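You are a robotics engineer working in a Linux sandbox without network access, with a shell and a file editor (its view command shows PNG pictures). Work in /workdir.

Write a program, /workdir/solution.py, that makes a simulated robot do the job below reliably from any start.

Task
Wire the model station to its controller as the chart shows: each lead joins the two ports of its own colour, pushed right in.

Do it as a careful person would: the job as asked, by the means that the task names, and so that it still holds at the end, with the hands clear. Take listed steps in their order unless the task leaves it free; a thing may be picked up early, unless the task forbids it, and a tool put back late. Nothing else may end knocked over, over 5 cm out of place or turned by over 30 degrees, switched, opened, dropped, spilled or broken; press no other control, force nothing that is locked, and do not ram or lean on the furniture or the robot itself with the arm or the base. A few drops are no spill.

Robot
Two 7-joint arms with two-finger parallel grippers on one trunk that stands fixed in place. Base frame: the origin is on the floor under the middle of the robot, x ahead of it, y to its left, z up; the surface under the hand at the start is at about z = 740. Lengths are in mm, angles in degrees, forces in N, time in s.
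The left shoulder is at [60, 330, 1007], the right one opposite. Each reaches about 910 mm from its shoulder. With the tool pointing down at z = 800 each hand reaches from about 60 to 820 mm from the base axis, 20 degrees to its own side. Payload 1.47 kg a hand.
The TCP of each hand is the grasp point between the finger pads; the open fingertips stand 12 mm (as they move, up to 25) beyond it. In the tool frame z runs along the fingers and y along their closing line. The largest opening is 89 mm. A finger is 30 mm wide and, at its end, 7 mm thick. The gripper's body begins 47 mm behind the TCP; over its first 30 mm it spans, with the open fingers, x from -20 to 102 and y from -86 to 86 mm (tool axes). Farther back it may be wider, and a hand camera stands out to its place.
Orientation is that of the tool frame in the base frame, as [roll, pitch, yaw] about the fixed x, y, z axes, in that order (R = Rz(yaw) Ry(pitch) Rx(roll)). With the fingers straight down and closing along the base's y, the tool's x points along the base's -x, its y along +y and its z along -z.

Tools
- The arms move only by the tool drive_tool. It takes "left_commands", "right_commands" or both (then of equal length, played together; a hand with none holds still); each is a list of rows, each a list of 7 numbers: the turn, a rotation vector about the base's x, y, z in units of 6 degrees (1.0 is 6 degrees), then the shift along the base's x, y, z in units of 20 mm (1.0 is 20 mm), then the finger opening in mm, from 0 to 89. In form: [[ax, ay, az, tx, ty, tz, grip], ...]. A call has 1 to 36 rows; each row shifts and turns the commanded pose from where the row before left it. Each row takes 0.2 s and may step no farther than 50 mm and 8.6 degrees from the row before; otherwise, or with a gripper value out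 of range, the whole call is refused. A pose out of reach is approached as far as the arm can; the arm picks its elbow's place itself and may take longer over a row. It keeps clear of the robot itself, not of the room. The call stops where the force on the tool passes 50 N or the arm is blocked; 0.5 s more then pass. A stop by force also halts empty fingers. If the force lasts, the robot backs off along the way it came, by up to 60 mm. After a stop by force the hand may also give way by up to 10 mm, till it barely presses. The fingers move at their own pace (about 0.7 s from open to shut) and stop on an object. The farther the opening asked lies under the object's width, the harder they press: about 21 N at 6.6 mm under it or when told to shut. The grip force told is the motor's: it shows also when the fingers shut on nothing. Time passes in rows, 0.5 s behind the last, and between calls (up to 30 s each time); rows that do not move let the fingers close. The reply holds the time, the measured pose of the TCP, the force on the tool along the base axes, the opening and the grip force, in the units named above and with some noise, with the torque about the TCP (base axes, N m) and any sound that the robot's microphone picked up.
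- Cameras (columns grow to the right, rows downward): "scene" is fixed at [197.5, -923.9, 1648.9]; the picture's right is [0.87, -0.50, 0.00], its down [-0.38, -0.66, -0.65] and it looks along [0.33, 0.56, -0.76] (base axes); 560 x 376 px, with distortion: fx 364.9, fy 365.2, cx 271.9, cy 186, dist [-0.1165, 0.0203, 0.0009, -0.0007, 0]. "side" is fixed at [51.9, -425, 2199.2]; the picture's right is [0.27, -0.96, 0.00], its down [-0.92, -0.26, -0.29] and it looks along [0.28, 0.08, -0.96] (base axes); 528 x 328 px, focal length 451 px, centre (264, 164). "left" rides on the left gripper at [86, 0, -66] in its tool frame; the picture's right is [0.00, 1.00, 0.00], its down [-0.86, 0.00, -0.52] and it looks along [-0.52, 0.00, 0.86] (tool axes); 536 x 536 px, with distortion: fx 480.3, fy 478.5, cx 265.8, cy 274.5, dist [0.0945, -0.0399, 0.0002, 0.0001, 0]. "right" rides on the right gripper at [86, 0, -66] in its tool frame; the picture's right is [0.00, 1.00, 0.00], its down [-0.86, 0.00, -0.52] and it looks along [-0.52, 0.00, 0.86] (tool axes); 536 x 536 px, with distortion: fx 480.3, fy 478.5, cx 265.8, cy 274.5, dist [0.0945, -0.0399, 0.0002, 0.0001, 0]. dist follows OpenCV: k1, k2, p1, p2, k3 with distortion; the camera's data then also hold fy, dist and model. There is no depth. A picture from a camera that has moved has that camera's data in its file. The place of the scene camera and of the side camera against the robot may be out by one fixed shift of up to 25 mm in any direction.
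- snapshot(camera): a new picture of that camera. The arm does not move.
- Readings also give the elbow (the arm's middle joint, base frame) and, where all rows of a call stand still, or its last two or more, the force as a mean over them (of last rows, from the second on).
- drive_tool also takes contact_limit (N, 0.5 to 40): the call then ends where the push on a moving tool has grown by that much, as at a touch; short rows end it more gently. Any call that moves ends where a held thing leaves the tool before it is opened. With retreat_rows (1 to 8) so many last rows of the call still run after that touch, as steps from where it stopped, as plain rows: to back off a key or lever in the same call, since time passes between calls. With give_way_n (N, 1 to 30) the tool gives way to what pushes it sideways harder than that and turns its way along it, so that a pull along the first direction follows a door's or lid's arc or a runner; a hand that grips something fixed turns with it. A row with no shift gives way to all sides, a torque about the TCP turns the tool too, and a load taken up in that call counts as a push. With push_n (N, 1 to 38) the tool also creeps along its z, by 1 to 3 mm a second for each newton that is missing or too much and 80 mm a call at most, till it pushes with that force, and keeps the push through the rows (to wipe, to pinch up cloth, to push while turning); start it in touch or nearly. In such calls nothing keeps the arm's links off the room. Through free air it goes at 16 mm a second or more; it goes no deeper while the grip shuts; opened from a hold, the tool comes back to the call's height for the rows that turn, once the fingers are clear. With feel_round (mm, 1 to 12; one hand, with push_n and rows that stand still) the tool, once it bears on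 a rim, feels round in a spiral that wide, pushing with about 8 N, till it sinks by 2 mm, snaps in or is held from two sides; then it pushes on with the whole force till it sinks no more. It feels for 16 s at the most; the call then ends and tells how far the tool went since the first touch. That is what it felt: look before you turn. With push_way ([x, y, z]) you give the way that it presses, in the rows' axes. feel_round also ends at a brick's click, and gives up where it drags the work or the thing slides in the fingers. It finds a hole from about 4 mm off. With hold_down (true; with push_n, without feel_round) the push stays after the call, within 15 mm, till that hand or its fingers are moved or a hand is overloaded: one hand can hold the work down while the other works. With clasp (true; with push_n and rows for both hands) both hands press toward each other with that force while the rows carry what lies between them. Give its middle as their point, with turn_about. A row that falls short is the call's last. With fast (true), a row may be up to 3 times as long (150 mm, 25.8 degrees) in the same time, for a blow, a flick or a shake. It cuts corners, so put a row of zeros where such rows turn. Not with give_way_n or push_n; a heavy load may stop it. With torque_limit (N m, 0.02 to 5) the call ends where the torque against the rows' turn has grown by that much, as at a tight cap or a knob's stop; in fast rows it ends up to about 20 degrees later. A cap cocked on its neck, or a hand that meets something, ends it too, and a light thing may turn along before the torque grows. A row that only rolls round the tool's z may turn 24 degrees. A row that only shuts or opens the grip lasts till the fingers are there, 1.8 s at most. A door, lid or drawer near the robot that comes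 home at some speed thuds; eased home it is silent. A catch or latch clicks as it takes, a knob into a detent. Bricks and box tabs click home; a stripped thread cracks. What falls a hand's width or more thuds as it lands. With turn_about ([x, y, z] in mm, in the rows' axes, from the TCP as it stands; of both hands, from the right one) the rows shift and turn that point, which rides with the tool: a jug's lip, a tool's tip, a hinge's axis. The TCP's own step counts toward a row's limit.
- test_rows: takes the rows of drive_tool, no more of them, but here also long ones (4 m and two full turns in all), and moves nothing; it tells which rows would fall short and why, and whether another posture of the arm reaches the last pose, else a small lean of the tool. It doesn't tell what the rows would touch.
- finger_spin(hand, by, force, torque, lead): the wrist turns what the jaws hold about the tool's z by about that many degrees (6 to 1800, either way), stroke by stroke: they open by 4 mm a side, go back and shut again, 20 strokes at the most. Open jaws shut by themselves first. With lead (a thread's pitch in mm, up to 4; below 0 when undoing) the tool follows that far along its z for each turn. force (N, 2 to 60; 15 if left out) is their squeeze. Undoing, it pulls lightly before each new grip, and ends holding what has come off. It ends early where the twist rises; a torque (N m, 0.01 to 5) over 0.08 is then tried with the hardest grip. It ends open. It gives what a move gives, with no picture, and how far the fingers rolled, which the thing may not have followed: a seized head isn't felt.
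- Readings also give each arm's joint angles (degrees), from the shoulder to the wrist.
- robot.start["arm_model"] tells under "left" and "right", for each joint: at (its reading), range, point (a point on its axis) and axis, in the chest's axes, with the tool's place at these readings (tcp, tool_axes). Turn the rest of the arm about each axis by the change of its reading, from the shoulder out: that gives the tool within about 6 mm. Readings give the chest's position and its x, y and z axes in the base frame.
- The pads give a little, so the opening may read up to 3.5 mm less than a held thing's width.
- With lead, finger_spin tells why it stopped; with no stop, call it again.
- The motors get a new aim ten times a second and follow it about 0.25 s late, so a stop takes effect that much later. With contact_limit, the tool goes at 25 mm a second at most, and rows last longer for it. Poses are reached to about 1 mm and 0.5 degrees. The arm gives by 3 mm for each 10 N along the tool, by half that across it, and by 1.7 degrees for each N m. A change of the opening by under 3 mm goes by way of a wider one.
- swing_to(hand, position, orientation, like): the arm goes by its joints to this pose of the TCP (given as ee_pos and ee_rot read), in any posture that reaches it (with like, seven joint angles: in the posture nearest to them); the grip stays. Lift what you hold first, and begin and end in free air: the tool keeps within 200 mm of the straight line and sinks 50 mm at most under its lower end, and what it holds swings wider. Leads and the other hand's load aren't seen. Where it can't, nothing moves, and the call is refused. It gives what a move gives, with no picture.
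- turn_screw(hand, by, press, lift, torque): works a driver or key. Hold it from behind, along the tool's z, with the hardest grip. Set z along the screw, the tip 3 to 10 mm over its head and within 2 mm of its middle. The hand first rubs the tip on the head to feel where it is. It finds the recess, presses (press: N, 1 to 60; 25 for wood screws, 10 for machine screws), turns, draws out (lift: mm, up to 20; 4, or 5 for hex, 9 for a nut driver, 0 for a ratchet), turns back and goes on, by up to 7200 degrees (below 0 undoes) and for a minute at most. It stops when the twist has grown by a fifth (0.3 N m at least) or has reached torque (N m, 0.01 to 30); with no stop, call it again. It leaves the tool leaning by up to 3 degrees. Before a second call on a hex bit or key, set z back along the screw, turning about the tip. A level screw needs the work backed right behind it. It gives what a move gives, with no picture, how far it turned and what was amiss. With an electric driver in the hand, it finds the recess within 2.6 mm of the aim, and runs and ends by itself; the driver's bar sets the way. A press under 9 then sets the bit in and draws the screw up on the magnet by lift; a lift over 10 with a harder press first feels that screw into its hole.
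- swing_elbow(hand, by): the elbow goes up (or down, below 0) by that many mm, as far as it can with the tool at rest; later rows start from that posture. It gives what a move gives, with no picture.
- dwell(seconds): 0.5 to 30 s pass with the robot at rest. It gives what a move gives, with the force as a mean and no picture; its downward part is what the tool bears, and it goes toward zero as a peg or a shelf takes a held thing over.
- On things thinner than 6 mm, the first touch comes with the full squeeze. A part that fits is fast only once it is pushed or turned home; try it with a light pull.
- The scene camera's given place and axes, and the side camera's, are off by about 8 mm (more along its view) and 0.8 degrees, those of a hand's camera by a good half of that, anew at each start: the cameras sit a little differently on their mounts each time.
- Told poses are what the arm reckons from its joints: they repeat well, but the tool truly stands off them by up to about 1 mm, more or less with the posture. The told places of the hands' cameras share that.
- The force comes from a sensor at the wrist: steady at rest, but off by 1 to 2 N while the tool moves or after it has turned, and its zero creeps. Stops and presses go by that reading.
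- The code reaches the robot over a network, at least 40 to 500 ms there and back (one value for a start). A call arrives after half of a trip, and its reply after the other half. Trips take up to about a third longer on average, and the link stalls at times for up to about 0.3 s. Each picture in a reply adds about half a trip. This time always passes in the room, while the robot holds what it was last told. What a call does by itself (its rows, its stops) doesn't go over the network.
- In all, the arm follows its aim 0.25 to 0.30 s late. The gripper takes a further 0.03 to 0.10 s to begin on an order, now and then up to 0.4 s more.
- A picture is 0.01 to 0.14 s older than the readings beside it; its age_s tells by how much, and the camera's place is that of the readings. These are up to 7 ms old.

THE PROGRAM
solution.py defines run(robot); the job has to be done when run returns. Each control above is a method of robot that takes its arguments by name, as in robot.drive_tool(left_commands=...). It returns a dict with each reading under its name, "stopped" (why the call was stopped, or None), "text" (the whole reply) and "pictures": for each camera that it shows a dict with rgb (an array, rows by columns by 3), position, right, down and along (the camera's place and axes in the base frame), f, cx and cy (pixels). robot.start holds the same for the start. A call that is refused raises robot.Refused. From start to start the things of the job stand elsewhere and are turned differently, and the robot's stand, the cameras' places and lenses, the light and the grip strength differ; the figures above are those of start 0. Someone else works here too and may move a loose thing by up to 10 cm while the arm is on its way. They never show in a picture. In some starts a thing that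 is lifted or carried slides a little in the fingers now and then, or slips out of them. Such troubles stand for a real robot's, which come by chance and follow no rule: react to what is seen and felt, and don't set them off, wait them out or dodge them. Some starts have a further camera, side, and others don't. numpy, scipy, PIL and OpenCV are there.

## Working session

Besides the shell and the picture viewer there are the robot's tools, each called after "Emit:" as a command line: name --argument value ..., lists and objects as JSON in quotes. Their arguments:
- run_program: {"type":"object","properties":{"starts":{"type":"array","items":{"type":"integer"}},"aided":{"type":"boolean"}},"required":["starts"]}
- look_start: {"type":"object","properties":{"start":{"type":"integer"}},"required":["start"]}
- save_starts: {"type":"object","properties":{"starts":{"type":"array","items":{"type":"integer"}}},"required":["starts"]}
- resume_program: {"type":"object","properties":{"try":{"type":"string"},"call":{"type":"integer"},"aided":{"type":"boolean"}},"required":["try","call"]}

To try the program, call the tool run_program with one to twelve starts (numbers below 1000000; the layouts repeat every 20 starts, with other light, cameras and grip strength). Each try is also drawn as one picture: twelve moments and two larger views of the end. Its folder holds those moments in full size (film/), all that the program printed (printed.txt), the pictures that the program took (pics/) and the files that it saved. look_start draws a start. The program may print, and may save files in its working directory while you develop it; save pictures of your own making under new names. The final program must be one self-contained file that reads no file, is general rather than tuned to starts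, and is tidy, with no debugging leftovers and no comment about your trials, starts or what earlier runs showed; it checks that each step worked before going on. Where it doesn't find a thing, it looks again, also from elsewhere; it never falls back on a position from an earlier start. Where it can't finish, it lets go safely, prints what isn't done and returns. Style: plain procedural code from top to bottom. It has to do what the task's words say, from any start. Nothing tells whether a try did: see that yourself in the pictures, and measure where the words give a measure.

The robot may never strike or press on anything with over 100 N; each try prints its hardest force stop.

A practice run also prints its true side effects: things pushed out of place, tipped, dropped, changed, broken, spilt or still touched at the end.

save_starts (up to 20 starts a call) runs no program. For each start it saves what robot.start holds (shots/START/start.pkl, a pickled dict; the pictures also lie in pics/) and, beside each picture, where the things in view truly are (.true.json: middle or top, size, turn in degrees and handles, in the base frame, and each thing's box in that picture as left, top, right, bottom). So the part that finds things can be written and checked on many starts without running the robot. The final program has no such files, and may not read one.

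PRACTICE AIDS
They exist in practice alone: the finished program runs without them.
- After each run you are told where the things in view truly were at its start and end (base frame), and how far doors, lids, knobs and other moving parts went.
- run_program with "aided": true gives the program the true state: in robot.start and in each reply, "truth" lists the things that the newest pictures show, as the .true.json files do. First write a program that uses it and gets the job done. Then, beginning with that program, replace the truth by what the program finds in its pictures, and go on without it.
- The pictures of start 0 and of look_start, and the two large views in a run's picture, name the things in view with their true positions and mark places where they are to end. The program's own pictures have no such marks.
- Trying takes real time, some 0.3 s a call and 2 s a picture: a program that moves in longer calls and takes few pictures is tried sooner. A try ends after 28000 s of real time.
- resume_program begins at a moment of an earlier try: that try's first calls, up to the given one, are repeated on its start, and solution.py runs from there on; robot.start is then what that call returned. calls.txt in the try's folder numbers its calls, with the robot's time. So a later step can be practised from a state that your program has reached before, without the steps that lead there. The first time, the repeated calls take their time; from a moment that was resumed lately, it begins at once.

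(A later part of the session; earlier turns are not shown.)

```bash
cd /workdir && cat parts/g_act.py
```

```text
# ---------------------------------------------------------------- plugs

FINGERTIP = 25.0          # nearly shut fingers reach so far beyond the TCP
GRIP_Z = TABLE_Z + FINGERTIP + 1.5
OVER_CABLES = 3.2         # so much higher, the fingertips pass over cables that lie on the table
SAG = 2.0                 # degrees by which the wrist yields to the push into a port
RUN_UP = 24.0             # a push into a port begins so far out
ON_RIM = 10.0             # a plug that stops farther out than this has missed the hole
SEATED = BODY[1] + GRIP   # the TCP's distance from a port that the held plug is in


def has_room(rig, position, axes, opening=24):
    """Whether the hand can be here without meeting the board, the plugs, boxes and fittings on it, or the chart."""
    parts = [((0, 105), (-48, 48), (-100, -47)), ((-50, 50), (-50, 50), (-300, -100))]
    parts += [((-half, half), (-opening / 2 - thick, opening / 2 + thick), length)
              for half, thick, length in ((17, 8, (0, FINGERTIP)), (17, 17, (-30, 0)), (22, 47, (-110, -30)))]
    points = np.vstack([block(position, axes, *spans) for spans in parts])
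    depth, left = board_coordinates(rig, points)
    obstacles = ((-23, 96, 52, 16), (-46, 0, 10, 50), (-3, 86, 33, 83), (12, 86, 33, 105),
                 (105, np.inf, rig.chart_edge + 5, np.inf))
    return not any(((depth > front) & (depth < back) & (left < end) & (points[:, 2] < TABLE_Z + top)).any()
                   for front, back, end, top in obstacles)


def strain_along(rig, hand, path, winding, tilt=0.0):
    """The arm's worst strain at these positions; infinite if one is out of reach."""
    worst = 0.0
    for position in path:
        found = posture(rig, hand, position, winding, tilt)
        if not found:
            return np.inf
        worst = max(worst, found.strain)
    return worst


def over_plug(plug, height):
    return at_height(plug.place - GRIP * way(plug.heading), height)


def before_port(rig, key, distance):
    """The TCP's place with the held plug in line with a port, so far short of being in."""
    return rig.ports[key].place - (SEATED + distance) * way(rig.facing) + (GRIP_Z - PLUG_Z) * UP


def beside_port(rig, key, side):
    """A place from which the camera sees a port past the held plug."""
    return at_height(before_port(rig, key, RUN_UP), TRAVEL_Z) + 46 * side * way(rig.facing + 90)


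def plan_carry(rig, plug, key):
    """The hand and the windings with which a plug is best picked up and put in, or None; also the side from which
    to look at the port, if possible the one toward the other box, where the cable has more slack."""
    low, high, axes = over_plug(plug, GRIP_Z), over_plug(plug, TRAVEL_Z), tool_axes(plug.heading)
    if not (has_room(rig, low, axes, plug.opening) and has_room(rig, high, axes, OPEN)):
        return None
    entry, inward, plans = before_port(rig, key, -5), 1 if key[0] == "station" else -1, []
    for hand in HANDS:
        picks = [(strain_along(rig, hand, [low, high], start), start) for start in windings(plug.heading)]
        for end, side in product(windings(rig.facing), (1, -1)):
            path = [entry, at_height(entry, TRAVEL_Z - 25), beside_port(rig, key, side)]
            cost = strain_along(rig, hand, path, end) + 10 * (side != inward)
            plans += [(cost + pick + 1.5 * abs(end - start), hand, start, end, side) for pick, start in picks]
    cost, hand, start, end, side = min(plans)
    return SimpleNamespace(hand=hand, start=start, end=end, side=side) if np.isfinite(cost) else None


def let_go(rig, hand):
    """Release, rise clear and open wide, so that no cable stays caught on the fingers."""
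    keep_still(rig, hand, opening=np.clip(width_of(rig, hand) + 12, 24, OPEN))
    rise(rig, hand, TRAVEL_Z)
    keep_still(rig, hand, opening=OPEN)


def holds_plug(rig, hand):
    return -2.0 < width_of(rig, hand) - 2 * HALF_WIDTH < 1.5


def look_closely(rig, hand, winding, plug):
    """Stand over a plug and give it as it lies now, or None."""
    if not go_look(rig, hand, over_plug(plug, TRAVEL_Z), winding, winding=winding):
        return None
    seen = find_plugs(look_down(rig, hand), plug.colour)
    note("close", [(other.place[:2].round(1).tolist(), other.heading, round(other.score, 2), other.state, other.opening, int(other.clear_ahead)) for other in seen])  # dev
    return min(seen, key=lambda other: np.linalg.norm(other.place - plug.place), default=None)


def sight_plug(rig, plug, key):
    """Look at a plug till it lies where it is expected. Gives it and a plan for it, or None twice."""
    for _ in range(3):
        plan = plan_carry(rig, plug, key)
        note("plan", key, plug.place.round(1), plug.heading, plan)  # dev
        expected, plug = plug, plan and look_closely(rig, plan.hand, plan.start, plug)
        if not plug:
            break
        if np.linalg.norm(plug.place - expected.place) < 25 and abs(wrap(plug.heading - expected.heading)) < 10:
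            plan.start += wrap(plug.heading - plan.start)
            return plug, plan
    return None, None


def pick_plug(rig, hand, plug):
    """Take a plug off the table. Gives how much nearer to the fingertips than usual it is held, or None."""
    axes, place = tool_axes(plug.heading), over_plug(plug, GRIP_Z + (plug.state != FREE) * OVER_CABLES)
    if drive(rig, hand, place + (22 if plug.state == FREE else 50) * UP, axes, plug.opening):
        drive(rig, hand, place, axes, step=5, contact_limit=5)
    off = position_of(rig, hand) - place
    note("down", off, plug.opening, plug.state)  # dev
    if np.linalg.norm(off[:2]) < 3 and -3 < off[2] < 1.5:
        keep_still(rig, hand, opening=0)
        note("shut", width_of(rig, hand), force_on(rig, hand))  # dev
        if holds_plug(rig, hand):
            if plug.state == FREE:
                rise(rig, hand, TRAVEL_Z)
            elif not draw(rig, hand, over_plug(plug, TRAVEL_Z)):
                lay_down(rig, hand)
            if holds_plug(rig, hand):
                return place[2] - GRIP_Z
    let_go(rig, hand)
    return None


def carry_plug(rig, hand, target, end):
    """Carry the held plug along the front of the boxes, slowly, as its cable may be wound round another.
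    Tells whether it arrived in the hand."""
    here = position_of(rig, hand)
    stops = [(target, end)]
    if np.linalg.norm(target - here) > 200:
        midway = (here + target) / 2
        midway -= max(0, board_coordinates(rig, midway)[0] + 130) * way(rig.facing)
        stops.insert(0, (midway, (winding_of(rig, hand) + end) / 2))
    for point, winding in stops:
        if not (draw(rig, hand, point, winding - winding_of(rig, hand), limit=6) and holds_plug(rig, hand)):
            note("dragged", position_of(rig, hand), force_on(rig, hand), width_of(rig, hand))  # dev
            return False
        before = np.array(rig.now[hand + "_joint angles"])  # dev
        arrived = swing(rig, hand, point, winding)
        note("carried", force_on(rig, hand), np.abs(before - rig.now[hand + "_joint angles"]).max())  # dev
    return arrived and holds_plug(rig, hand)


def sight_port(rig, hand, key):
    """How far a port lies from where it is thought to be, by a picture from here; None if it does not show."""
    port = rig.ports[key]
    disc = measure_disc(make_view(photograph(rig, hand), rig.errors[hand]), port.place, rig.facing, 10)
    return disc.place - port.place if disc and resembles(disc, port) else None


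def press_home(rig, hand):
    """Push the held plug on till it snaps, then ease off; tells whether it snapped.
    The push goes by short steps, since a steady force would shove the loose board along."""
    forward, start = way(rig.facing), position_of(rig, hand)
    for travel in range(3, 19, 3):
        drive(rig, hand, position_of(rig, hand) + 3 * forward)
        snapped = heard(rig, "snap")
        if snapped:
            break
    note("press", snapped, travel, "went %.1f" % ((position_of(rig, hand) - start) @ forward), force_on(rig, hand))  # dev
    sprung = travel - (position_of(rig, hand) - start) @ forward
    drive(rig, hand, position_of(rig, hand) - sprung * forward, step=3)
    note("eased", "went %.1f" % ((position_of(rig, hand) - start) @ forward), force_on(rig, hand))  # dev
    return snapped or heard(rig, "snap")


def withstands_pull(rig, hand):
    """Pull lightly at the held plug and ease off again; tells whether it stayed in its port."""
    forward, pushed = way(rig.facing), position_of(rig, hand)
    drive(rig, hand, pushed - 3 * forward, step=1.5)
    stayed = not heard(rig, "pop") and (pushed - position_of(rig, hand)) @ forward < 2
    note("pull", "gave %.1f" % ((pushed - position_of(rig, hand)) @ forward), force_on(rig, hand), width_of(rig, hand))  # dev
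    drive(rig, hand, position_of(rig, hand) + 3 * forward, step=2)
    return stayed and holds_plug(rig, hand)


def push_in(rig, hand, ready):
    """From just before a port, feel the held plug into the hole and press it home; tells whether it is fast.
    One that sticks halfway is pushed again, at last with a new grip, which lets it line up with the port."""
    forward, axes = way(rig.facing), tool_axes(rig.facing, SAG)
    drive(rig, hand, ready + 25 * UP, axes)
    drive(rig, hand, ready, axes, step=5, contact_limit=8)
    note("ready", position_of(rig, hand) - ready, width_of(rig, hand))  # dev
    if np.linalg.norm(position_of(rig, hand) - ready) > 3:
        return False
    for regrip in (False, False, True):
        if regrip:
            keep_still(rig, hand, opening=20)
            keep_still(rig, hand, opening=0)
        if not holds_plug(rig, hand):
            return False
        keep_still(rig, hand, rows=3, push_n=8, push_way=forward.tolist(), feel_round=5)
        short = RUN_UP - (position_of(rig, hand) - ready) @ forward
        note("feel", "short %.1f" % short, position_of(rig, hand) - ready, rig.now[hand + "_ee_rot"][1], heard(rig, "snap"), rig.now["text"].split("first touch:")[-1][:20].split("\n")[0], (rig.now["stopped"] or "")[30:70], force_on(rig, hand))  # dev
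        if (heard(rig, "snap") or (short < ON_RIM and press_home(rig, hand))) and withstands_pull(rig, hand):
            return True
        if not 0 < short < ON_RIM:
            break
    return False


def lay_down(rig, hand):
    """Lower whatever the hand still holds to the table, and let go."""
    if width_of(rig, hand) > 1 and position_of(rig, hand)[2] > GRIP_Z + 8:
        drive(rig, hand, at_height(position_of(rig, hand), GRIP_Z + 4), step=5, contact_limit=4)
    let_go(rig, hand)


def put_back(rig, lead, plug, plan):
    """Draw a plug that did not go in away from the boxes and lay it in the open, near where it lay before."""
    hand = plan.hand
    clear = position_of(rig, hand) - 30 * way(rig.facing)
    if not (holds_plug(rig, hand) and drive(rig, hand, clear, step=5, contact_limit=20)):
        return let_go(rig, hand)
    rise(rig, hand, TRAVEL_Z)
    if carry_plug(rig, hand, over_plug(plug, TRAVEL_Z), plan.start):
        spot = SimpleNamespace(place=plug.place, heading=plug.heading, distance=0)
        target = plan_shift(rig, lead, SimpleNamespace(spot=spot, hand=hand, winding=plan.start, tilt=0.0))
        if target:
            draw(rig, hand, target.end)
    lay_down(rig, hand)


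def wire_plug(rig, lead, plug, plan, key, raised):
    """Take the held plug to its port; tells whether it sits there."""
    hand, offset = plan.hand, None
    for side in (plan.side, -plan.side):
        if offset is not None or not carry_plug(rig, hand, beside_port(rig, key, side), plan.end):
            break
        offset = sight_port(rig, hand, key)
        note("port offset", offset)  # dev
    dev_drop(rig, hand, key, keep_still)  # dev
    if offset is not None and push_in(rig, hand, before_port(rig, key, RUN_UP) + offset + raised * UP):
        let_go(rig, hand)
        rig.wired.add(key)
    else:
        put_back(rig, lead, plug, plan)
    if offset is None or np.linalg.norm(offset) > 6:
        review_ports(rig)
    return key in rig.wired


def wire_lead(rig, lead):
    """Plug in those plugs of a lead that lie ready, taking poorer ones in later tries; tells whether one was taken."""
    colour, keys, taken = lead.colour, free_ports(rig, lead.colour), False
    leftward = sum(way(plug.heading + 90) for plug in lead.plugs)
    plugs = [plug for plug in lead.plugs if in_front(rig, plug) or len(keys) == 1]
    plugs.sort(key=lambda plug: (not plan_carry(rig, plug, keys[0]), plug.state, plug.place @ leftward))
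    for key, expected in zip(keys, plugs):
        plug, plan = sight_plug(rig, expected, key)
        if not plan or rig.tries[colour] < (6 if plug.state == BLOCKED else 3 if plug.score < 0.85 else 0):
            break
        raised = pick_plug(rig, plan.hand, plug)
        taken = taken or raised is not None
        if raised is None or not wire_plug(rig, lead, plug, plan, key, raised):
            break
        rig.tries[colour] = 0
    return taken


# ---------------------------------------------------------------- cables

def holds_cable(rig, hand):
    return 1.0 < width_of(rig, hand) < 5.5


def touching(place, axes):
    """The TCP's place when the lowest part of the fingertips touches the table here."""
    return at_height(place, TABLE_Z) - axes @ [-13 * np.sign(axes[2, 0].round(2)), 0, FINGERTIP]


def approach(place, axes):
    """Where the hand first stands and looks, and where it then touches the table, to take a cable."""
    return [touching(place, axes) - distance * axes[:, 2] for distance in (115, 0)]


def cable_grips(rig, lead, spots, distance):
    """The ways to take a cable about so far from its end, the best first. The hand leans where it has to stretch."""
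    options = sorted(product(spots, (0, 20)), key=lambda option: (
        abs(option[0].distance - distance) + 3 * (24 - option[0].opening) + option[1]))
    for spot, lean in options:
        if any(np.linalg.norm(spot.place - anchor) < 60 for anchor in anchors_of(rig, lead)):
            continue
        for heading, hand in product((spot.heading, spot.heading + 180), ("left", "right")):
            tilt = lean * np.sign((spot.place - shoulder_of(rig, hand)) @ way(heading))
            path = approach(spot.place, tool_axes(heading, tilt))
            if has_room(rig, path[1], tool_axes(heading, tilt), spot.opening):
                for winding in windings(heading):
                    if strain_along(rig, hand, path, winding, tilt) < 40:
                        yield SimpleNamespace(spot=spot, hand=hand, winding=winding, tilt=tilt)


def pinch(rig, hand, entry, bottom, axes, opening):
    """Feel for the table with the fingertips at entry, slide them on to bottom just over it and shut them."""
    if drive(rig, hand, entry - (16 if board_coordinates(rig, entry)[1] > 30 else 50) * axes[:, 2], axes, opening):
        drive(rig, hand, entry - 4.5 * UP, axes, step=3, contact_limit=4)
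    note("touch", position_of(rig, hand) - entry, opening)  # dev
    if position_of(rig, hand)[2] < entry[2] + 5.5:
        drive(rig, hand, position_of(rig, hand) + 0.7 * UP)
        if np.linalg.norm(bottom - entry) > 1:
            drive(rig, hand, position_of(rig, hand) + bottom - entry + 0.8 * UP, step=5, contact_limit=6)
        keep_still(rig, hand, opening=0)
        note("pinched", width_of(rig, hand), position_of(rig, hand) - bottom)  # dev


def pick_cable(rig, colour, grip):
    """Take a cable off the table at or near a spot; tells whether the hand has it."""
    hand, place = grip.hand, grip.spot.place
    stand = approach(place, tool_axes(grip.winding, grip.tilt))[0]
    aside = stand + 50 * UP + 50 * way(rig.facing + 135)
    aside = aside if posture(rig, hand, aside, grip.winding, grip.tilt) else stand
    if not (go_look(rig, hand, aside, grip.winding, grip.tilt, grip.winding, 24) and drive(rig, hand, stand)):
        return False
    spots = [spot for spot in cable_spots(look_down(rig, hand), colour)
             if np.linalg.norm(spot.place - place) < 40 and abs(wrap(2 * (spot.heading - grip.winding))) < 50]
    for spot in sorted(spots, key=lambda spot: np.linalg.norm(spot.place - place) - spot.opening):
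        axes = tool_axes(grip.winding + wrap(2 * (spot.heading - grip.winding)) / 2, grip.tilt)
        bottom = touching(spot.place, axes)
        if has_room(rig, bottom, axes, spot.opening):
            pinch(rig, hand, bottom, bottom, axes, spot.opening)
            if holds_cable(rig, hand):
                return True
            let_go(rig, hand)
            break
    return False


def take_cable(rig, lead, spots, distance, plan_for):
    """Take a lead by its cable at a spot for which there is a plan. Gives the grip and the plan, or None twice."""
    tried = []
    for grip in cable_grips(rig, lead, spots, distance):
        plan = all(np.linalg.norm(grip.spot.place - place) > 35 for place in tried) and plan_for(rig, lead, grip)
        if plan:
            note("take", lead.colour, grip, plan)  # dev
            if pick_cable(rig, lead.colour, grip):
                return grip, plan
            tried.append(grip.spot.place)
            if len(tried) == 5:
                break
    return None, None


def loose_ends(lead):
    return [plug.place - HALF_PLUG * way(plug.heading) for plug in lead.plugs]


def anchors_of(rig, lead):
    """Where a lead's cable leaves those of its plugs that are in."""
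    return [rig.ports[key].place - 40 * way(rig.facing) for key in rig.wired if key[1] == lead.colour]


def lift_point(rig, grip):
    """Where to lift a lead so that it hangs free, or None. If possible that is well inside the table's left edge,
    since another lead may come up with it and fall back."""
    hand, place = grip.hand, grip.spot.place
    outward = at_height(place - shoulder_of(rig, hand), 0)
    hanging = max(grip.spot.distance, CABLE - grip.spot.distance) + 2 * HALF_PLUG
    for height, left, reach in product((min(hanging + 130, 580), 520, 450, 380, 300), (320, np.inf), (520, 420, 320)):
        top = at_height(place - outward * max(0, 1 - reach / np.linalg.norm(outward)), TABLE_Z + height)
        top -= max(0, board_coordinates(rig, top)[1] - left) * way(rig.facing + 90)
        if strain_along(rig, hand, [top], grip.winding, grip.tilt) < 40:
            return top
    return None


def plan_fetch(rig, lead, grip):
    """A way to lift a lead clear of the others and to lay it out in front of the board's left end, or None."""
    hand, place, top = grip.hand, grip.spot.place, lift_point(rig, grip)
    if top is None:
        return None
    ends = loose_ends(lead) or [place + 200 * way(rig.facing)]
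    turned = grip.winding + wrap(rig.facing + 90 - heading_of(np.mean(ends, 0) - place))
    headings = sorted(rig.facing + np.array([0, 180, 360]), key=lambda heading: abs(heading - turned))
    depths = sorted((-165, -215, -115), key=lambda depth: -room_at(
        lead.tops, [on_board(rig, depth, left, 0) for left in (60, 100, 140)]).min().clip(max=50))
    for high, heading, depth, left in product((top[2] - TABLE_Z, 450), headings[:2], depths, (150, 190, 230)):
        path = [on_board(rig, depth, left + shift, height)
                for shift, height in ((120, max(high, 450)), (40, 300), (-80, 300), (-300, 35))]
        if strain_along(rig, hand, path + [at_height(path[-1], TRAVEL_Z + 40)], heading) < 40:
            return SimpleNamespace(top=top, heading=heading, path=path)
    return None


def fetch_lead(rig, lead):
    """Lift a loose lead by its middle and lay it down with its plugs side by side; tells whether it was taken."""
    spots = spots_along(lead.tops, lead.colour, loose_ends(lead) or [on_board(rig, 400, 250, 0)])
    grip, plan = take_cable(rig, lead, spots, CABLE / 2 - 15 * (rig.tries[lead.colour] // 3), plan_fetch)
    if not grip:
        return False
    hand = grip.hand
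    going = draw(rig, hand, position_of(rig, hand) + 30 * UP) and draw(rig, hand, plan.top)
    going = going and holds_cable(rig, hand) and draw(rig, hand, plan.path[0], plan.heading - winding_of(rig, hand))
    going = going and holds_cable(rig, hand) and swing(rig, hand, plan.path[0], plan.heading)
    for point in plan.path[1:]:
        going = going and holds_cable(rig, hand) and drive(rig, hand, point, step=15)
    note("laid", going, width_of(rig, hand))  # dev
    if not going and holds_cable(rig, hand):
        draw(rig, hand, approach(grip.spot.place, axes_of(rig, hand))[0])
    lay_down(rig, hand)
    return True


def plan_shift(rig, lead, grip):
    """Where to draw a lead so that its nearest loose plug lands in the open and the cable stays slack, or None."""
    spot, axes = grip.spot, tool_axes(grip.winding, grip.tilt)
    reach = spot.distance + HALF_PLUG
    plug = min([plug.place for plug in lead.plugs], key=lambda place: np.linalg.norm(place - spot.place),
               default=spot.place + reach * way(spot.heading))
    targets = np.array([on_board(rig, depth, left, 6)
                        for depth, left in product(range(-290, -100, 20), range(-480, 280, 30))])
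    trailing = np.linalg.norm(plug - targets, axis=1, keepdims=True) + 1e-6
    landings = targets + (plug - spot.place if reach < 110 else (plug - targets) * np.minimum(1, reach / trailing))
    travel = np.linalg.norm(targets - spot.place, axis=1)
    merit = room_at(lead.tops, landings).clip(max=60) - 0.1 * travel
    sound = (travel > 60) & (room_at(lead.tops, targets) > 5) & (board_coordinates(rig, landings)[0] < -85)
    for anchor in anchors_of(rig, lead):
        sound &= np.linalg.norm(targets - anchor, axis=1) < CABLE - spot.distance - 70
    for target in targets[sound][np.argsort(-merit[sound])][:20]:
        path = [touching(place, axes) + 50 * UP for place in np.linspace(spot.place, target, 8)]
        landing = [touching(target, axes), at_height(path[-1], TRAVEL_Z)]
        if (all(has_room(rig, position, axes) for position in path[2:])
                and strain_along(rig, grip.hand, landing, grip.winding, grip.tilt) < 40):
            return SimpleNamespace(end=path[-1])
    return None


def shift_held(rig, hand, plan):
    """Lift what the hand holds a little, draw it along as planned while it stays slack, and lay it down."""
    if draw(rig, hand, position_of(rig, hand) - 50 * axes_of(rig, hand)[:, 2]):
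        draw(rig, hand, plan.end)
    note("shifted", position_of(rig, hand), width_of(rig, hand), plan.end)  # dev
    lay_down(rig, hand)


def shift_by_cable(rig, lead):
    """Draw the loose plug of a half-wired lead into the open by its cable; tells whether the cable was taken."""
    spots = spots_along(lead.tops, lead.colour, anchors_of(rig, lead) + loose_ends(lead))
    spots = [spot for spot in spots if spot.distance < CABLE + 50]
    for spot in spots:
        if spot.end == 0:
            spot.distance, spot.heading = max(CABLE - spot.distance, 45), spot.heading + 180
    grip, plan = take_cable(rig, lead, spots, 45 + 15 * (rig.tries[lead.colour] // 3), plan_shift)
    if grip:
        shift_held(rig, grip.hand, plan)
    return bool(grip)


def plug_grip(rig, plug):
    """A way to take hold of a plug that lies awkwardly, or None. The hand leans where it has to clear the boxes.
    Where they can, the fingers come down ahead of a crowded plug and slide back, pushing away what lies beside it.
    In some later tries they open wide enough to take a blocked plug together with its neighbour."""
    run_ins = (54, 0) if plug.clear_ahead and plug.state != FREE else (0,)
    rolls = (0, 12, -12) if rig.tries[plug.colour] % 2 else (12, -12, 0)
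    widest = 50 if plug.state == BLOCKED and rig.tries[plug.colour] % 4 == 3 else plug.opening
    for run_in, roll, reverse, hand in product(run_ins, rolls, (0, 180), HANDS):
        heading, axes = plug.heading + reverse, tool_axes(plug.heading, 0, roll) @ turn("z", reverse)
        opening = 20 if run_in or roll or plug.state == FREE else widest
        bottom = over_plug(plug, PLUG_Z) - (FINGERTIP - HALF_WIDTH + 0.3 * abs(roll)) * axes[:, 2]
        entry = bottom + run_in * way(plug.heading)
        stand = entry - 115 * axes[:, 2]
        if all(has_room(rig, position, axes, opening) for position in (bottom, entry, stand)):
            for winding in windings(heading):
                if strain_along(rig, hand, [bottom, stand], winding) < 40:
                    return SimpleNamespace(spot=SimpleNamespace(place=plug.place, heading=plug.heading, distance=0),
                                           hand=hand, winding=winding, tilt=0.0, axes=axes, opening=opening,
                                           stand=stand, entry=entry, bottom=bottom)
    return None


def shift_by_plug(rig, lead):
    """Take a loose plug, any way round, and lay it in the open; tells whether one was taken."""
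    for expected in sorted(lead.plugs, key=lambda plug: (in_front(rig, plug), -plug.state, not plug.clear_ahead)):
        grip = plug_grip(rig, expected)
        plug = grip and look_closely(rig, grip.hand, grip.winding, expected)
        grip = plug and plug_grip(rig, plug)
        plan = grip and plan_shift(rig, lead, grip)
        note("by plug", expected.place, grip and (grip.hand, grip.winding, grip.bottom, grip.entry, grip.opening), plan)  # dev
        if plan and go_look(rig, grip.hand, grip.stand, grip.winding, winding=grip.winding, opening=grip.opening):
            pinch(rig, grip.hand, grip.entry, grip.bottom, grip.axes, grip.opening)
            if 1 < width_of(rig, grip.hand) < grip.opening - 2:
                shift_held(rig, grip.hand, plan)
                return True
            let_go(rig, grip.hand)
    return False
```

```bash
cd /workdir && cat parts/f_look.py parts/h_run.py
```

```text
# ---------------------------------------------------------------- looking

CHART_EDGE = 50.0         # the chart stands behind the board, so no farther left than this


def photograph(rig, hand):
    picture = command(rig, "snapshot", camera=hand)["pictures"][hand]
    dev_picture(rig, hand, picture)  # dev
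    return picture


def go_look(rig, hand, position, heading, tilt=0.0, winding=None, opening=OPEN):
    """Bring an empty hand to a pose from which to look; tells whether it got there."""
    if winding is None:
        winding = easiest_winding(rig, hand, position, heading, tilt)
    if winding is None:
        return False
    take_turn(rig, hand)
    if abs(width_of(rig, hand) - opening) > 2:
        keep_still(rig, hand, opening=opening)
    return swing(rig, hand, position, winding, tilt)


def picture_ports(rig, hand, stands):
    """Pictures across the table from these places, each with its camera also in the tool's frame."""
    shots = []
    for x, y in stands:
        if go_look(rig, hand, np.array([x, y, TABLE_Z + 240]), 0, 20):
            picture = photograph(rig, hand)
            shots.append((picture, in_tool_frame(picture, position_of(rig, hand), axes_of(rig, hand))))
    return shots


def sight_fingers(rig, hand, shots):
    """The open fingers as these shots show them, and the error of the camera's mount that they tell."""
    mount = {**shots[0][1], "position": np.mean([local["position"] for _, local in shots], 0)}
    fingers = find_fingers(mount, [picture["rgb"] for picture, _ in shots], width_of(rig, hand))
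    return fingers, robust_fit(lambda error: finger_misfit(fingers, error), np.zeros(6))


def survey_ports(rig):
    """Find the twelve ports and calibrate the right hand's camera; tells whether all were found."""
    shots = []
    for x, shift in ((400, 0), (340, 90), (450, -60)):
        shots += picture_ports(rig, "right", [(x, y + shift) for y in (60, -140, -330, -520, -700)])
        if not shots:
            continue
        pictures = [picture for picture, _ in shots]
        fingers, error = sight_fingers(rig, "right", shots)
        distances = x + np.array([100, 145, 190])
        discs = [disc for picture in pictures for disc in spot_discs(make_view(picture, error), distances)]
        places = port_row([disc.place for disc in discs])
        note("survey", len(places), error)  # dev
        if len(places) == 2 * len(COLOURS):
            rig.errors["right"], places, sightings = fit_ports(pictures, fingers, error, places, 30)
            if all(any(discs) for discs in sightings):
                rig.ports, rig.facing = name_ports(places, sightings), row_heading(places)
                note("ports", rig.errors["right"], rig.facing, {key: port.place.round(1).tolist() for key, port in rig.ports.items()})  # dev
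                return True
    return False


def calibrate_left(rig):
    """Calibrate the left hand's camera on its fingers and on the ports."""
    corner = on_board(rig, 0, 0, 0)
    shots = picture_ports(rig, "left", [corner[:2] + shift for shift in ((-110, 110), (-70, 30), (-150, -40))])
    if shots:
        fingers, error = sight_fingers(rig, "left", shots)
        rig.errors["left"] = fit_ports([picture for picture, _ in shots], fingers, error, port_places(rig), 0.3)[0]
        note("left", error, rig.errors["left"])  # dev


def review_ports(rig):
    """Look along the ports again. Follow the board if it has moved, and reopen each port that shows empty."""
    shots = picture_ports(rig, "right", [on_board(rig, -125, left, 0)[:2] for left in (0, -180, -370, -550)])
    views = [make_view(picture, rig.errors["right"]) for picture, _ in shots]
    distances = port_places(rig)[:, 0].mean() + np.arange(-90, 91, 45)
    discs = [disc for view in views for disc in spot_discs(view, distances)]
    if not discs:
        return
    places = match_ports(list(rig.ports.values()), discs)
    moved = not np.allclose(places, port_places(rig))
    note("review", moved, np.abs(places - port_places(rig)).max(), len(discs))  # dev
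    for (key, port), place in zip(rig.ports.items(), places):
        port.place = place
        nearest = min(views, key=lambda view: np.linalg.norm(view.place - place))
        found = any(resembles(disc, port) and np.linalg.norm(disc.place - place) < 8 for disc in discs)
        if found and shows_empty(nearest, place, row_heading(places)):
            note("    empty", key, key in rig.wired)  # dev
            rig.wired.discard(key)
    if moved:
        rig.facing, rig.chart_edge = row_heading(places), CHART_EDGE
        measure_chart(rig)


def port_places(rig):
    return np.array([port.place for port in rig.ports.values()])


def on_board(rig, depth, left, height):
    """The place so far behind the ports, left of the leftmost port and over the table."""
    corner = port_places(rig)[0]
    return np.append(corner[:2], TABLE_Z + height) + depth * way(rig.facing) + left * way(rig.facing + 90)


def board_coordinates(rig, points):
    """How far points lie behind the ports and left of the leftmost port."""
    offsets = np.asarray(points)[..., :2] - on_board(rig, 0, 0, 0)[:2]
    return offsets @ way(rig.facing)[:2], offsets @ way(rig.facing + 90)[:2]


def look_down(rig, hand):
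    """What the hand's camera shows of the table from where it is."""
    view = make_view(photograph(rig, hand), rig.errors[hand])
    axes, corner = turn("z", rig.facing), on_board(rig, 0, 0, 0)
    right_end = board_coordinates(rig, port_places(rig))[1].min()
    blinds = finger_blinds(position_of(rig, hand), axes_of(rig, hand), width_of(rig, hand))
    blinds.append(block(corner, axes, (-23, 96), (53, right_end - 53), (0, 14)))
    blinds.append(block(corner, axes, (-2, 85), (31, right_end - 31), (10, 78)))
    blinds += [block(rig.ports[key].place, axes, (-42, 0), (-9, 9), (-8, 8)) for key in rig.wired]
    image, origin = top_picture(view, blinds)
    depth, left = board_coordinates(rig, np.indices(image.shape[:2])[::-1].transpose(1, 2, 0) + origin)
    seen = ~np.isnan(image[..., 0])
    sure = seen & (depth > -260) & (left < 350) & ((depth < -30) | ((left > 60) & (depth < 300)))
    top = read_table(image, origin, np.median(tint_of(image[sure if sure.sum() > 2000 else seen]), 0))
    dev_top(rig, top)  # dev
    return top


def measure_chart(rig):
    """Find how far to the left the chart behind the board reaches."""
    lefts = np.arange(90, -101, -5)
    band = [[on_board(rig, depth, left, 0) for depth in range(125, 320, 10)] for left in lefts]
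    for hand in ("left", "right"):
        if go_look(rig, hand, on_board(rig, 0, 50, 320), rig.facing - 5):
            top = look_down(rig, hand)
            blocked = lefts[value_at(top, top.table, band).min(1) < 0.5]
            rig.chart_edge = min(max(blocked, default=lefts[-1]) + 5, CHART_EDGE)
            note("chart", rig.chart_edge)  # dev
            return


def viewpoints(rig, round_number):
    """Hands, places and headings from which the whole table is seen, a little different in each round."""
    nudge = ((0, 0, 0), (30, 50, -30), (-30, -50, 20))[round_number % 3]
    for hand, place, heading in (("right", (-165, -190, 310), 90), ("left", (0, 245, 340), 0),
                                 ("right", (-165, 20, 310), 90), ("right", (-165, -560, 310), 90),
                                 ("left", (-60, 330, 340), -30), ("right", (-165, -560, 310), -90)):
        yield hand, on_board(rig, *np.add(place, nudge)), rig.facing + heading


def free_ports(rig, colour):
    return [(box, colour) for box in BOXES if (box, colour) not in rig.wired]


def search(rig, colours, round_number):
    """Look over the table till all loose plugs of one of these leads are seen; in each fourth round, over all of it.
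    Gives that lead, the uppermost if there are several; failing that, the one of which most was seen."""
    tops, whole = [], []
    leads = [SimpleNamespace(colour=colour, plugs=[], tops=tops, breaks=0) for colour in colours]
    for hand, position, heading in viewpoints(rig, round_number):
        if not go_look(rig, hand, position, heading):
            continue
        tops.append(look_down(rig, hand))
        for lead in leads:
            lead.breaks = max(lead.breaks, breaks_in(tops[-1], lead.colour))
            lead.plugs += [plug for plug in find_plugs(tops[-1], lead.colour)
                           if all(np.linalg.norm(plug.place - other.place) > 12 for other in lead.plugs)]
            lead.plugs = sorted(lead.plugs, key=lambda plug: -plug.score)[:len(free_ports(rig, lead.colour))]
        note("search", hand, [(lead.colour, lead.breaks, [(*plug.place[:2].round().astype(int).tolist(), int(plug.heading), round(plug.score, 2), plug.state) for plug in lead.plugs]) for lead in leads if lead.plugs])  # dev
        whole = [lead for lead in leads if len(lead.plugs) == len(free_ports(rig, lead.colour))]
        if whole and round_number % 4 < 3:
            break
    if whole:
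        return min(whole, key=lambda lead: (not at_hand(rig, lead),
                                            any(plug.state == BLOCKED for plug in lead.plugs), lead.breaks))
    return max(leads, key=lambda lead: (len(lead.plugs), sum(top.masks[lead.colour].sum() for top in tops)))


def in_front(rig, plug):
    depth, left = board_coordinates(rig, plug.place)
    return depth < -20 and left < 320


def at_hand(rig, lead):
    """Whether all loose plugs of a lead lie in front of the ports and not far from them."""
    return sum(in_front(rig, plug) for plug in lead.plugs) == len(free_ports(rig, lead.colour))


# ---------------------------------------------------------------- the job

def work_on(rig, lead):
    """Take the first step that can be taken with a lead; at every third try the steps come in another order."""
    rig.tries[lead.colour] += 1
    loose, change = len(free_ports(rig, lead.colour)) == 2, rig.tries[lead.colour] % 3 == 0
    by_cable = fetch_lead if loose else shift_by_cable
    if loose and not at_hand(rig, lead):
        steps = (wire_lead, shift_by_plug, by_cable) if change else (by_cable, wire_lead, shift_by_plug)
    else:
        steps = (wire_lead, by_cable, shift_by_plug) if change else (wire_lead, shift_by_plug, by_cable)
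    for step in steps:
        if step(rig, lead):
            return


def wire_all(rig):
    """Work on the leads till all are in or none is worth another try. A lead once begun comes first."""
    for _ in range(60):
        ranks = {colour: (rig.tries[colour] // 5, len(free_ports(rig, colour)))
                 for colour in COLOURS if free_ports(rig, colour) and rig.tries[colour] < 15}
        if not ranks:
            return
        first = [colour for colour in ranks if ranks[colour] == min(ranks.values())]
        lead = search(rig, first, max(rig.tries[colour] for colour in first))
        note("=== round", lead.colour, rig.tries[lead.colour])  # dev
        work_on(rig, lead)


def run(robot):
    robot.start.setdefault("arm_model", None)  # dev
    rig = SimpleNamespace(
        robot=robot, now=dict(robot.start), model=robot.start["arm_model"],
        opening=dict.fromkeys(HANDS, OPEN), errors={hand: np.zeros(6) for hand in HANDS},
        ports={}, facing=0.0, chart_edge=CHART_EDGE, wired=set(), tries=dict.fromkeys(COLOURS, 0))
    dev_begin(rig)  # dev
    if dev_resume(rig, globals()): return  # dev
    try:
        if survey_ports(rig):
            calibrate_left(rig)
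            measure_chart(rig)
            for _ in range(3):
                wire_all(rig)
                review_ports(rig)
                if len(rig.wired) == len(rig.ports):
                    break
    except robot.Refused as refusal:
        print(f"The robot refused a move: {refusal}")
        for hand in HANDS:
            let_go(rig, hand)
    dev_end(rig)  # dev
    for hand in HANDS:
        park(rig, hand)
    missing = [f"{colour} at the {box}" for box, colour in product(BOXES, COLOURS) if (box, colour) not in rig.wired]
    print("Not plugged in: " + ", ".join(missing) if missing else "All six leads are plugged in.")
```

```bash
cd /workdir && ls runs | tail -12; cat lg.sh; cat dev_cfg.py; cat devlog.py; ./lg.sh runs/025_start1009 200 | grep -n -A70 "yellow" | sed -n 1,10p
```

```text
024_start699314
024_start808015
024_start902119
024_start987647
025_start1003
025_start1009
025_start1014
025_start1015
025_start123464
025_start141427
025_start227
025_start228
#!/bin/bash
# compact log
sed -e "s/'chest position[^']*', //; s/'chest axes[^']*', //; s/'stopped in row [0-9]* (\(left\|right\) hand): it sank and bears again.*/SANK/; s/'the \(left\|right\) tool went since the first touch:/went/; s/namespace//; s/; the commanded pose.*//; s/np.float64//g" $1/log.txt | cut -c1-${2:-200}
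import os,re
start=int(re.search(r'start(\d+)',os.getcwd()).group(1))
RESUME=None
DROPS=[('station','white'),('controller','yellow'),('station','black')] if 1000<=start<2000 else []
import pickle,numpy as np,cv2,time,os
from types import SimpleNamespace
np.set_printoptions(precision=1,suppress=True,linewidth=250,legacy='1.25')
D=SimpleNamespace(rig=None,n=0,f=None)
PAL=dict(red=(255,0,0),black=(0,0,0),yellow=(255,255,0),green=(0,200,0),white=(255,255,255),blue=(0,0,255))
def dev_begin(rig):
    D.rig=rig; D.f=open('log.txt','w',buffering=1); D.calls=0
    robot=rig.robot
    class P:
        Refused=robot.Refused
        def __getattr__(s,name):
            def f(**kw):
                D.calls+=1
                try: r=getattr(robot,name)(**kw)
                except robot.Refused as e:
                    note('REFUSED',name,str(e)[:300],{k:np.round(v,0) for k,v in kw.items() if k in('position','like')}); raise
                ex=[l for l in r['text'].split('\n') if l.startswith(('heard','stopped')) or 'short' in l or 'reach' in l]
                if ex and 'feel_round' not in kw: note('   >>',name,[l[:150] for l in ex])
                return r
            return f
    rig.robot=P()
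def note(*a):
    if D.f: print('%d|%.0f'%(D.calls,D.rig.now['clock']),*[('%.1f'%x if isinstance(x,float) else x) for x in a],file=D.f)
def dev_picture(rig,hand,picture):
    D.n+=1
    if D.f:
        st={k:v for k,v in vars(rig).items() if k not in('robot','now')}
        st['now']={k:v for k,v in rig.now.items() if k not in('pictures','arm_model')}
        pic={k:v for k,v in picture.items() if k!='rgb'}
        pickle.dump((hand,pic,st),open('s%03d.pkl'%D.calls,'wb'))
        cv2.imwrite('s%03d.png'%D.calls,picture['rgb'][...,::-1])
def paint(top):
    im=np.full(top.seen.shape+(3,),60,np.uint8); im[top.seen]=(120,60,120); im[top.table]=(170,140,110)
    for c in PAL: im[top.masks[c]]=PAL[c]
    return im
def dev_top(rig,top):
    if D.f: cv2.imwrite('t%03d.png'%D.calls,paint(top)[::-1,:,::-1])
def dev_end(rig):
    note('END',len(rig.wired),rig.tries)
    pickle.dump(({k:p.place for k,p in rig.ports.items()},rig.facing),open('ports.pkl','wb'))

D.drops=set()
def dev_drop(rig,hand,key,keep_still):
    """practice only: open the fingers once in front of chosen ports"""
    if key in D.drops:
        D.drops.discard(key); note('DROP',key); keep_still(rig,hand,opening=24); keep_still(rig,hand,opening=0)

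def dev_resume(rig,g):
    """practice only: /workdir/dev_cfg.py may set DROPS, or RESUME=(run,n) and a function body(rig,m)"""
    cfg={}; exec(open('/workdir/dev_cfg.py').read(),cfg); D.drops=set(cfg.get('DROPS',()))
    if not cfg.get('RESUME'): return False
    run,n=cfg['RESUME']; hand,pic,st=pickle.load(open('/workdir/runs/%s/s%03d.pkl'%(run,n),'rb'))
    now={**st.pop('now'),**rig.now}; vars(rig).update(st); rig.now=now; D.calls=n
    rig.tries=dict.fromkeys(rig.tries,0)
    cfg['body'](rig,SimpleNamespace(**g)); dev_end(rig); print(sorted(rig.wired)); return True

def dev_scene(rig):
    r=rig.robot.snapshot(camera='scene')
    cv2.imwrite('c%03d.png'%D.calls,r['pictures']['scene']['rgb'][...,::-1])
2:11|19 ports [ 2.   2.5  5.4 -0.  -0.  -0.1] -2.2 {('controller', 'red'): [523.8, -163.1, 780.5], ('controller', 'black'): [522.1, -209.2, 780.2], ('controller', 'yellow'): [520.3, -255.1, 780.4], ('co
3-18|31 left [-1.2  3.2 -0.5  0.   0.  -0.2] [-0.6  3.9 -0.8  0.4 -0.2 -0.1]
4-20|35 chart 20
5-23|40 search right [('red', 1, [(220, -44, 90, 0.93, 0), (258, -44, 93, 0.93, 0)]), ('white', 2, [(392, -20, 102, 0.93, 0), (430, -11, 103, 0.92, 0)]), ('blue', 1, [(313, -22, 91, 0.92, 0), (352, -21,
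6-23|40 === round red 0
7-23|40 plan ('controller', 'red') [258.5 -44.5 746. ] 93.0 (hand='left', start=93.0, end=-2.1576321402803273, side=-1)
8-26|47 close [([218.0, -44.5], 90.0, 0.94, 0, 30, 1), ([257.0, -44.0], 93.0, 0.92, 0, 30, 1)]
9-28|51 down [ 0.4 -0.2  0.8] 30 0
10-29|52 shut 11.9 [-0.1  0.   0.1]
11-33|62 carried [ 1.3  0.  -0.1] 8.8
```

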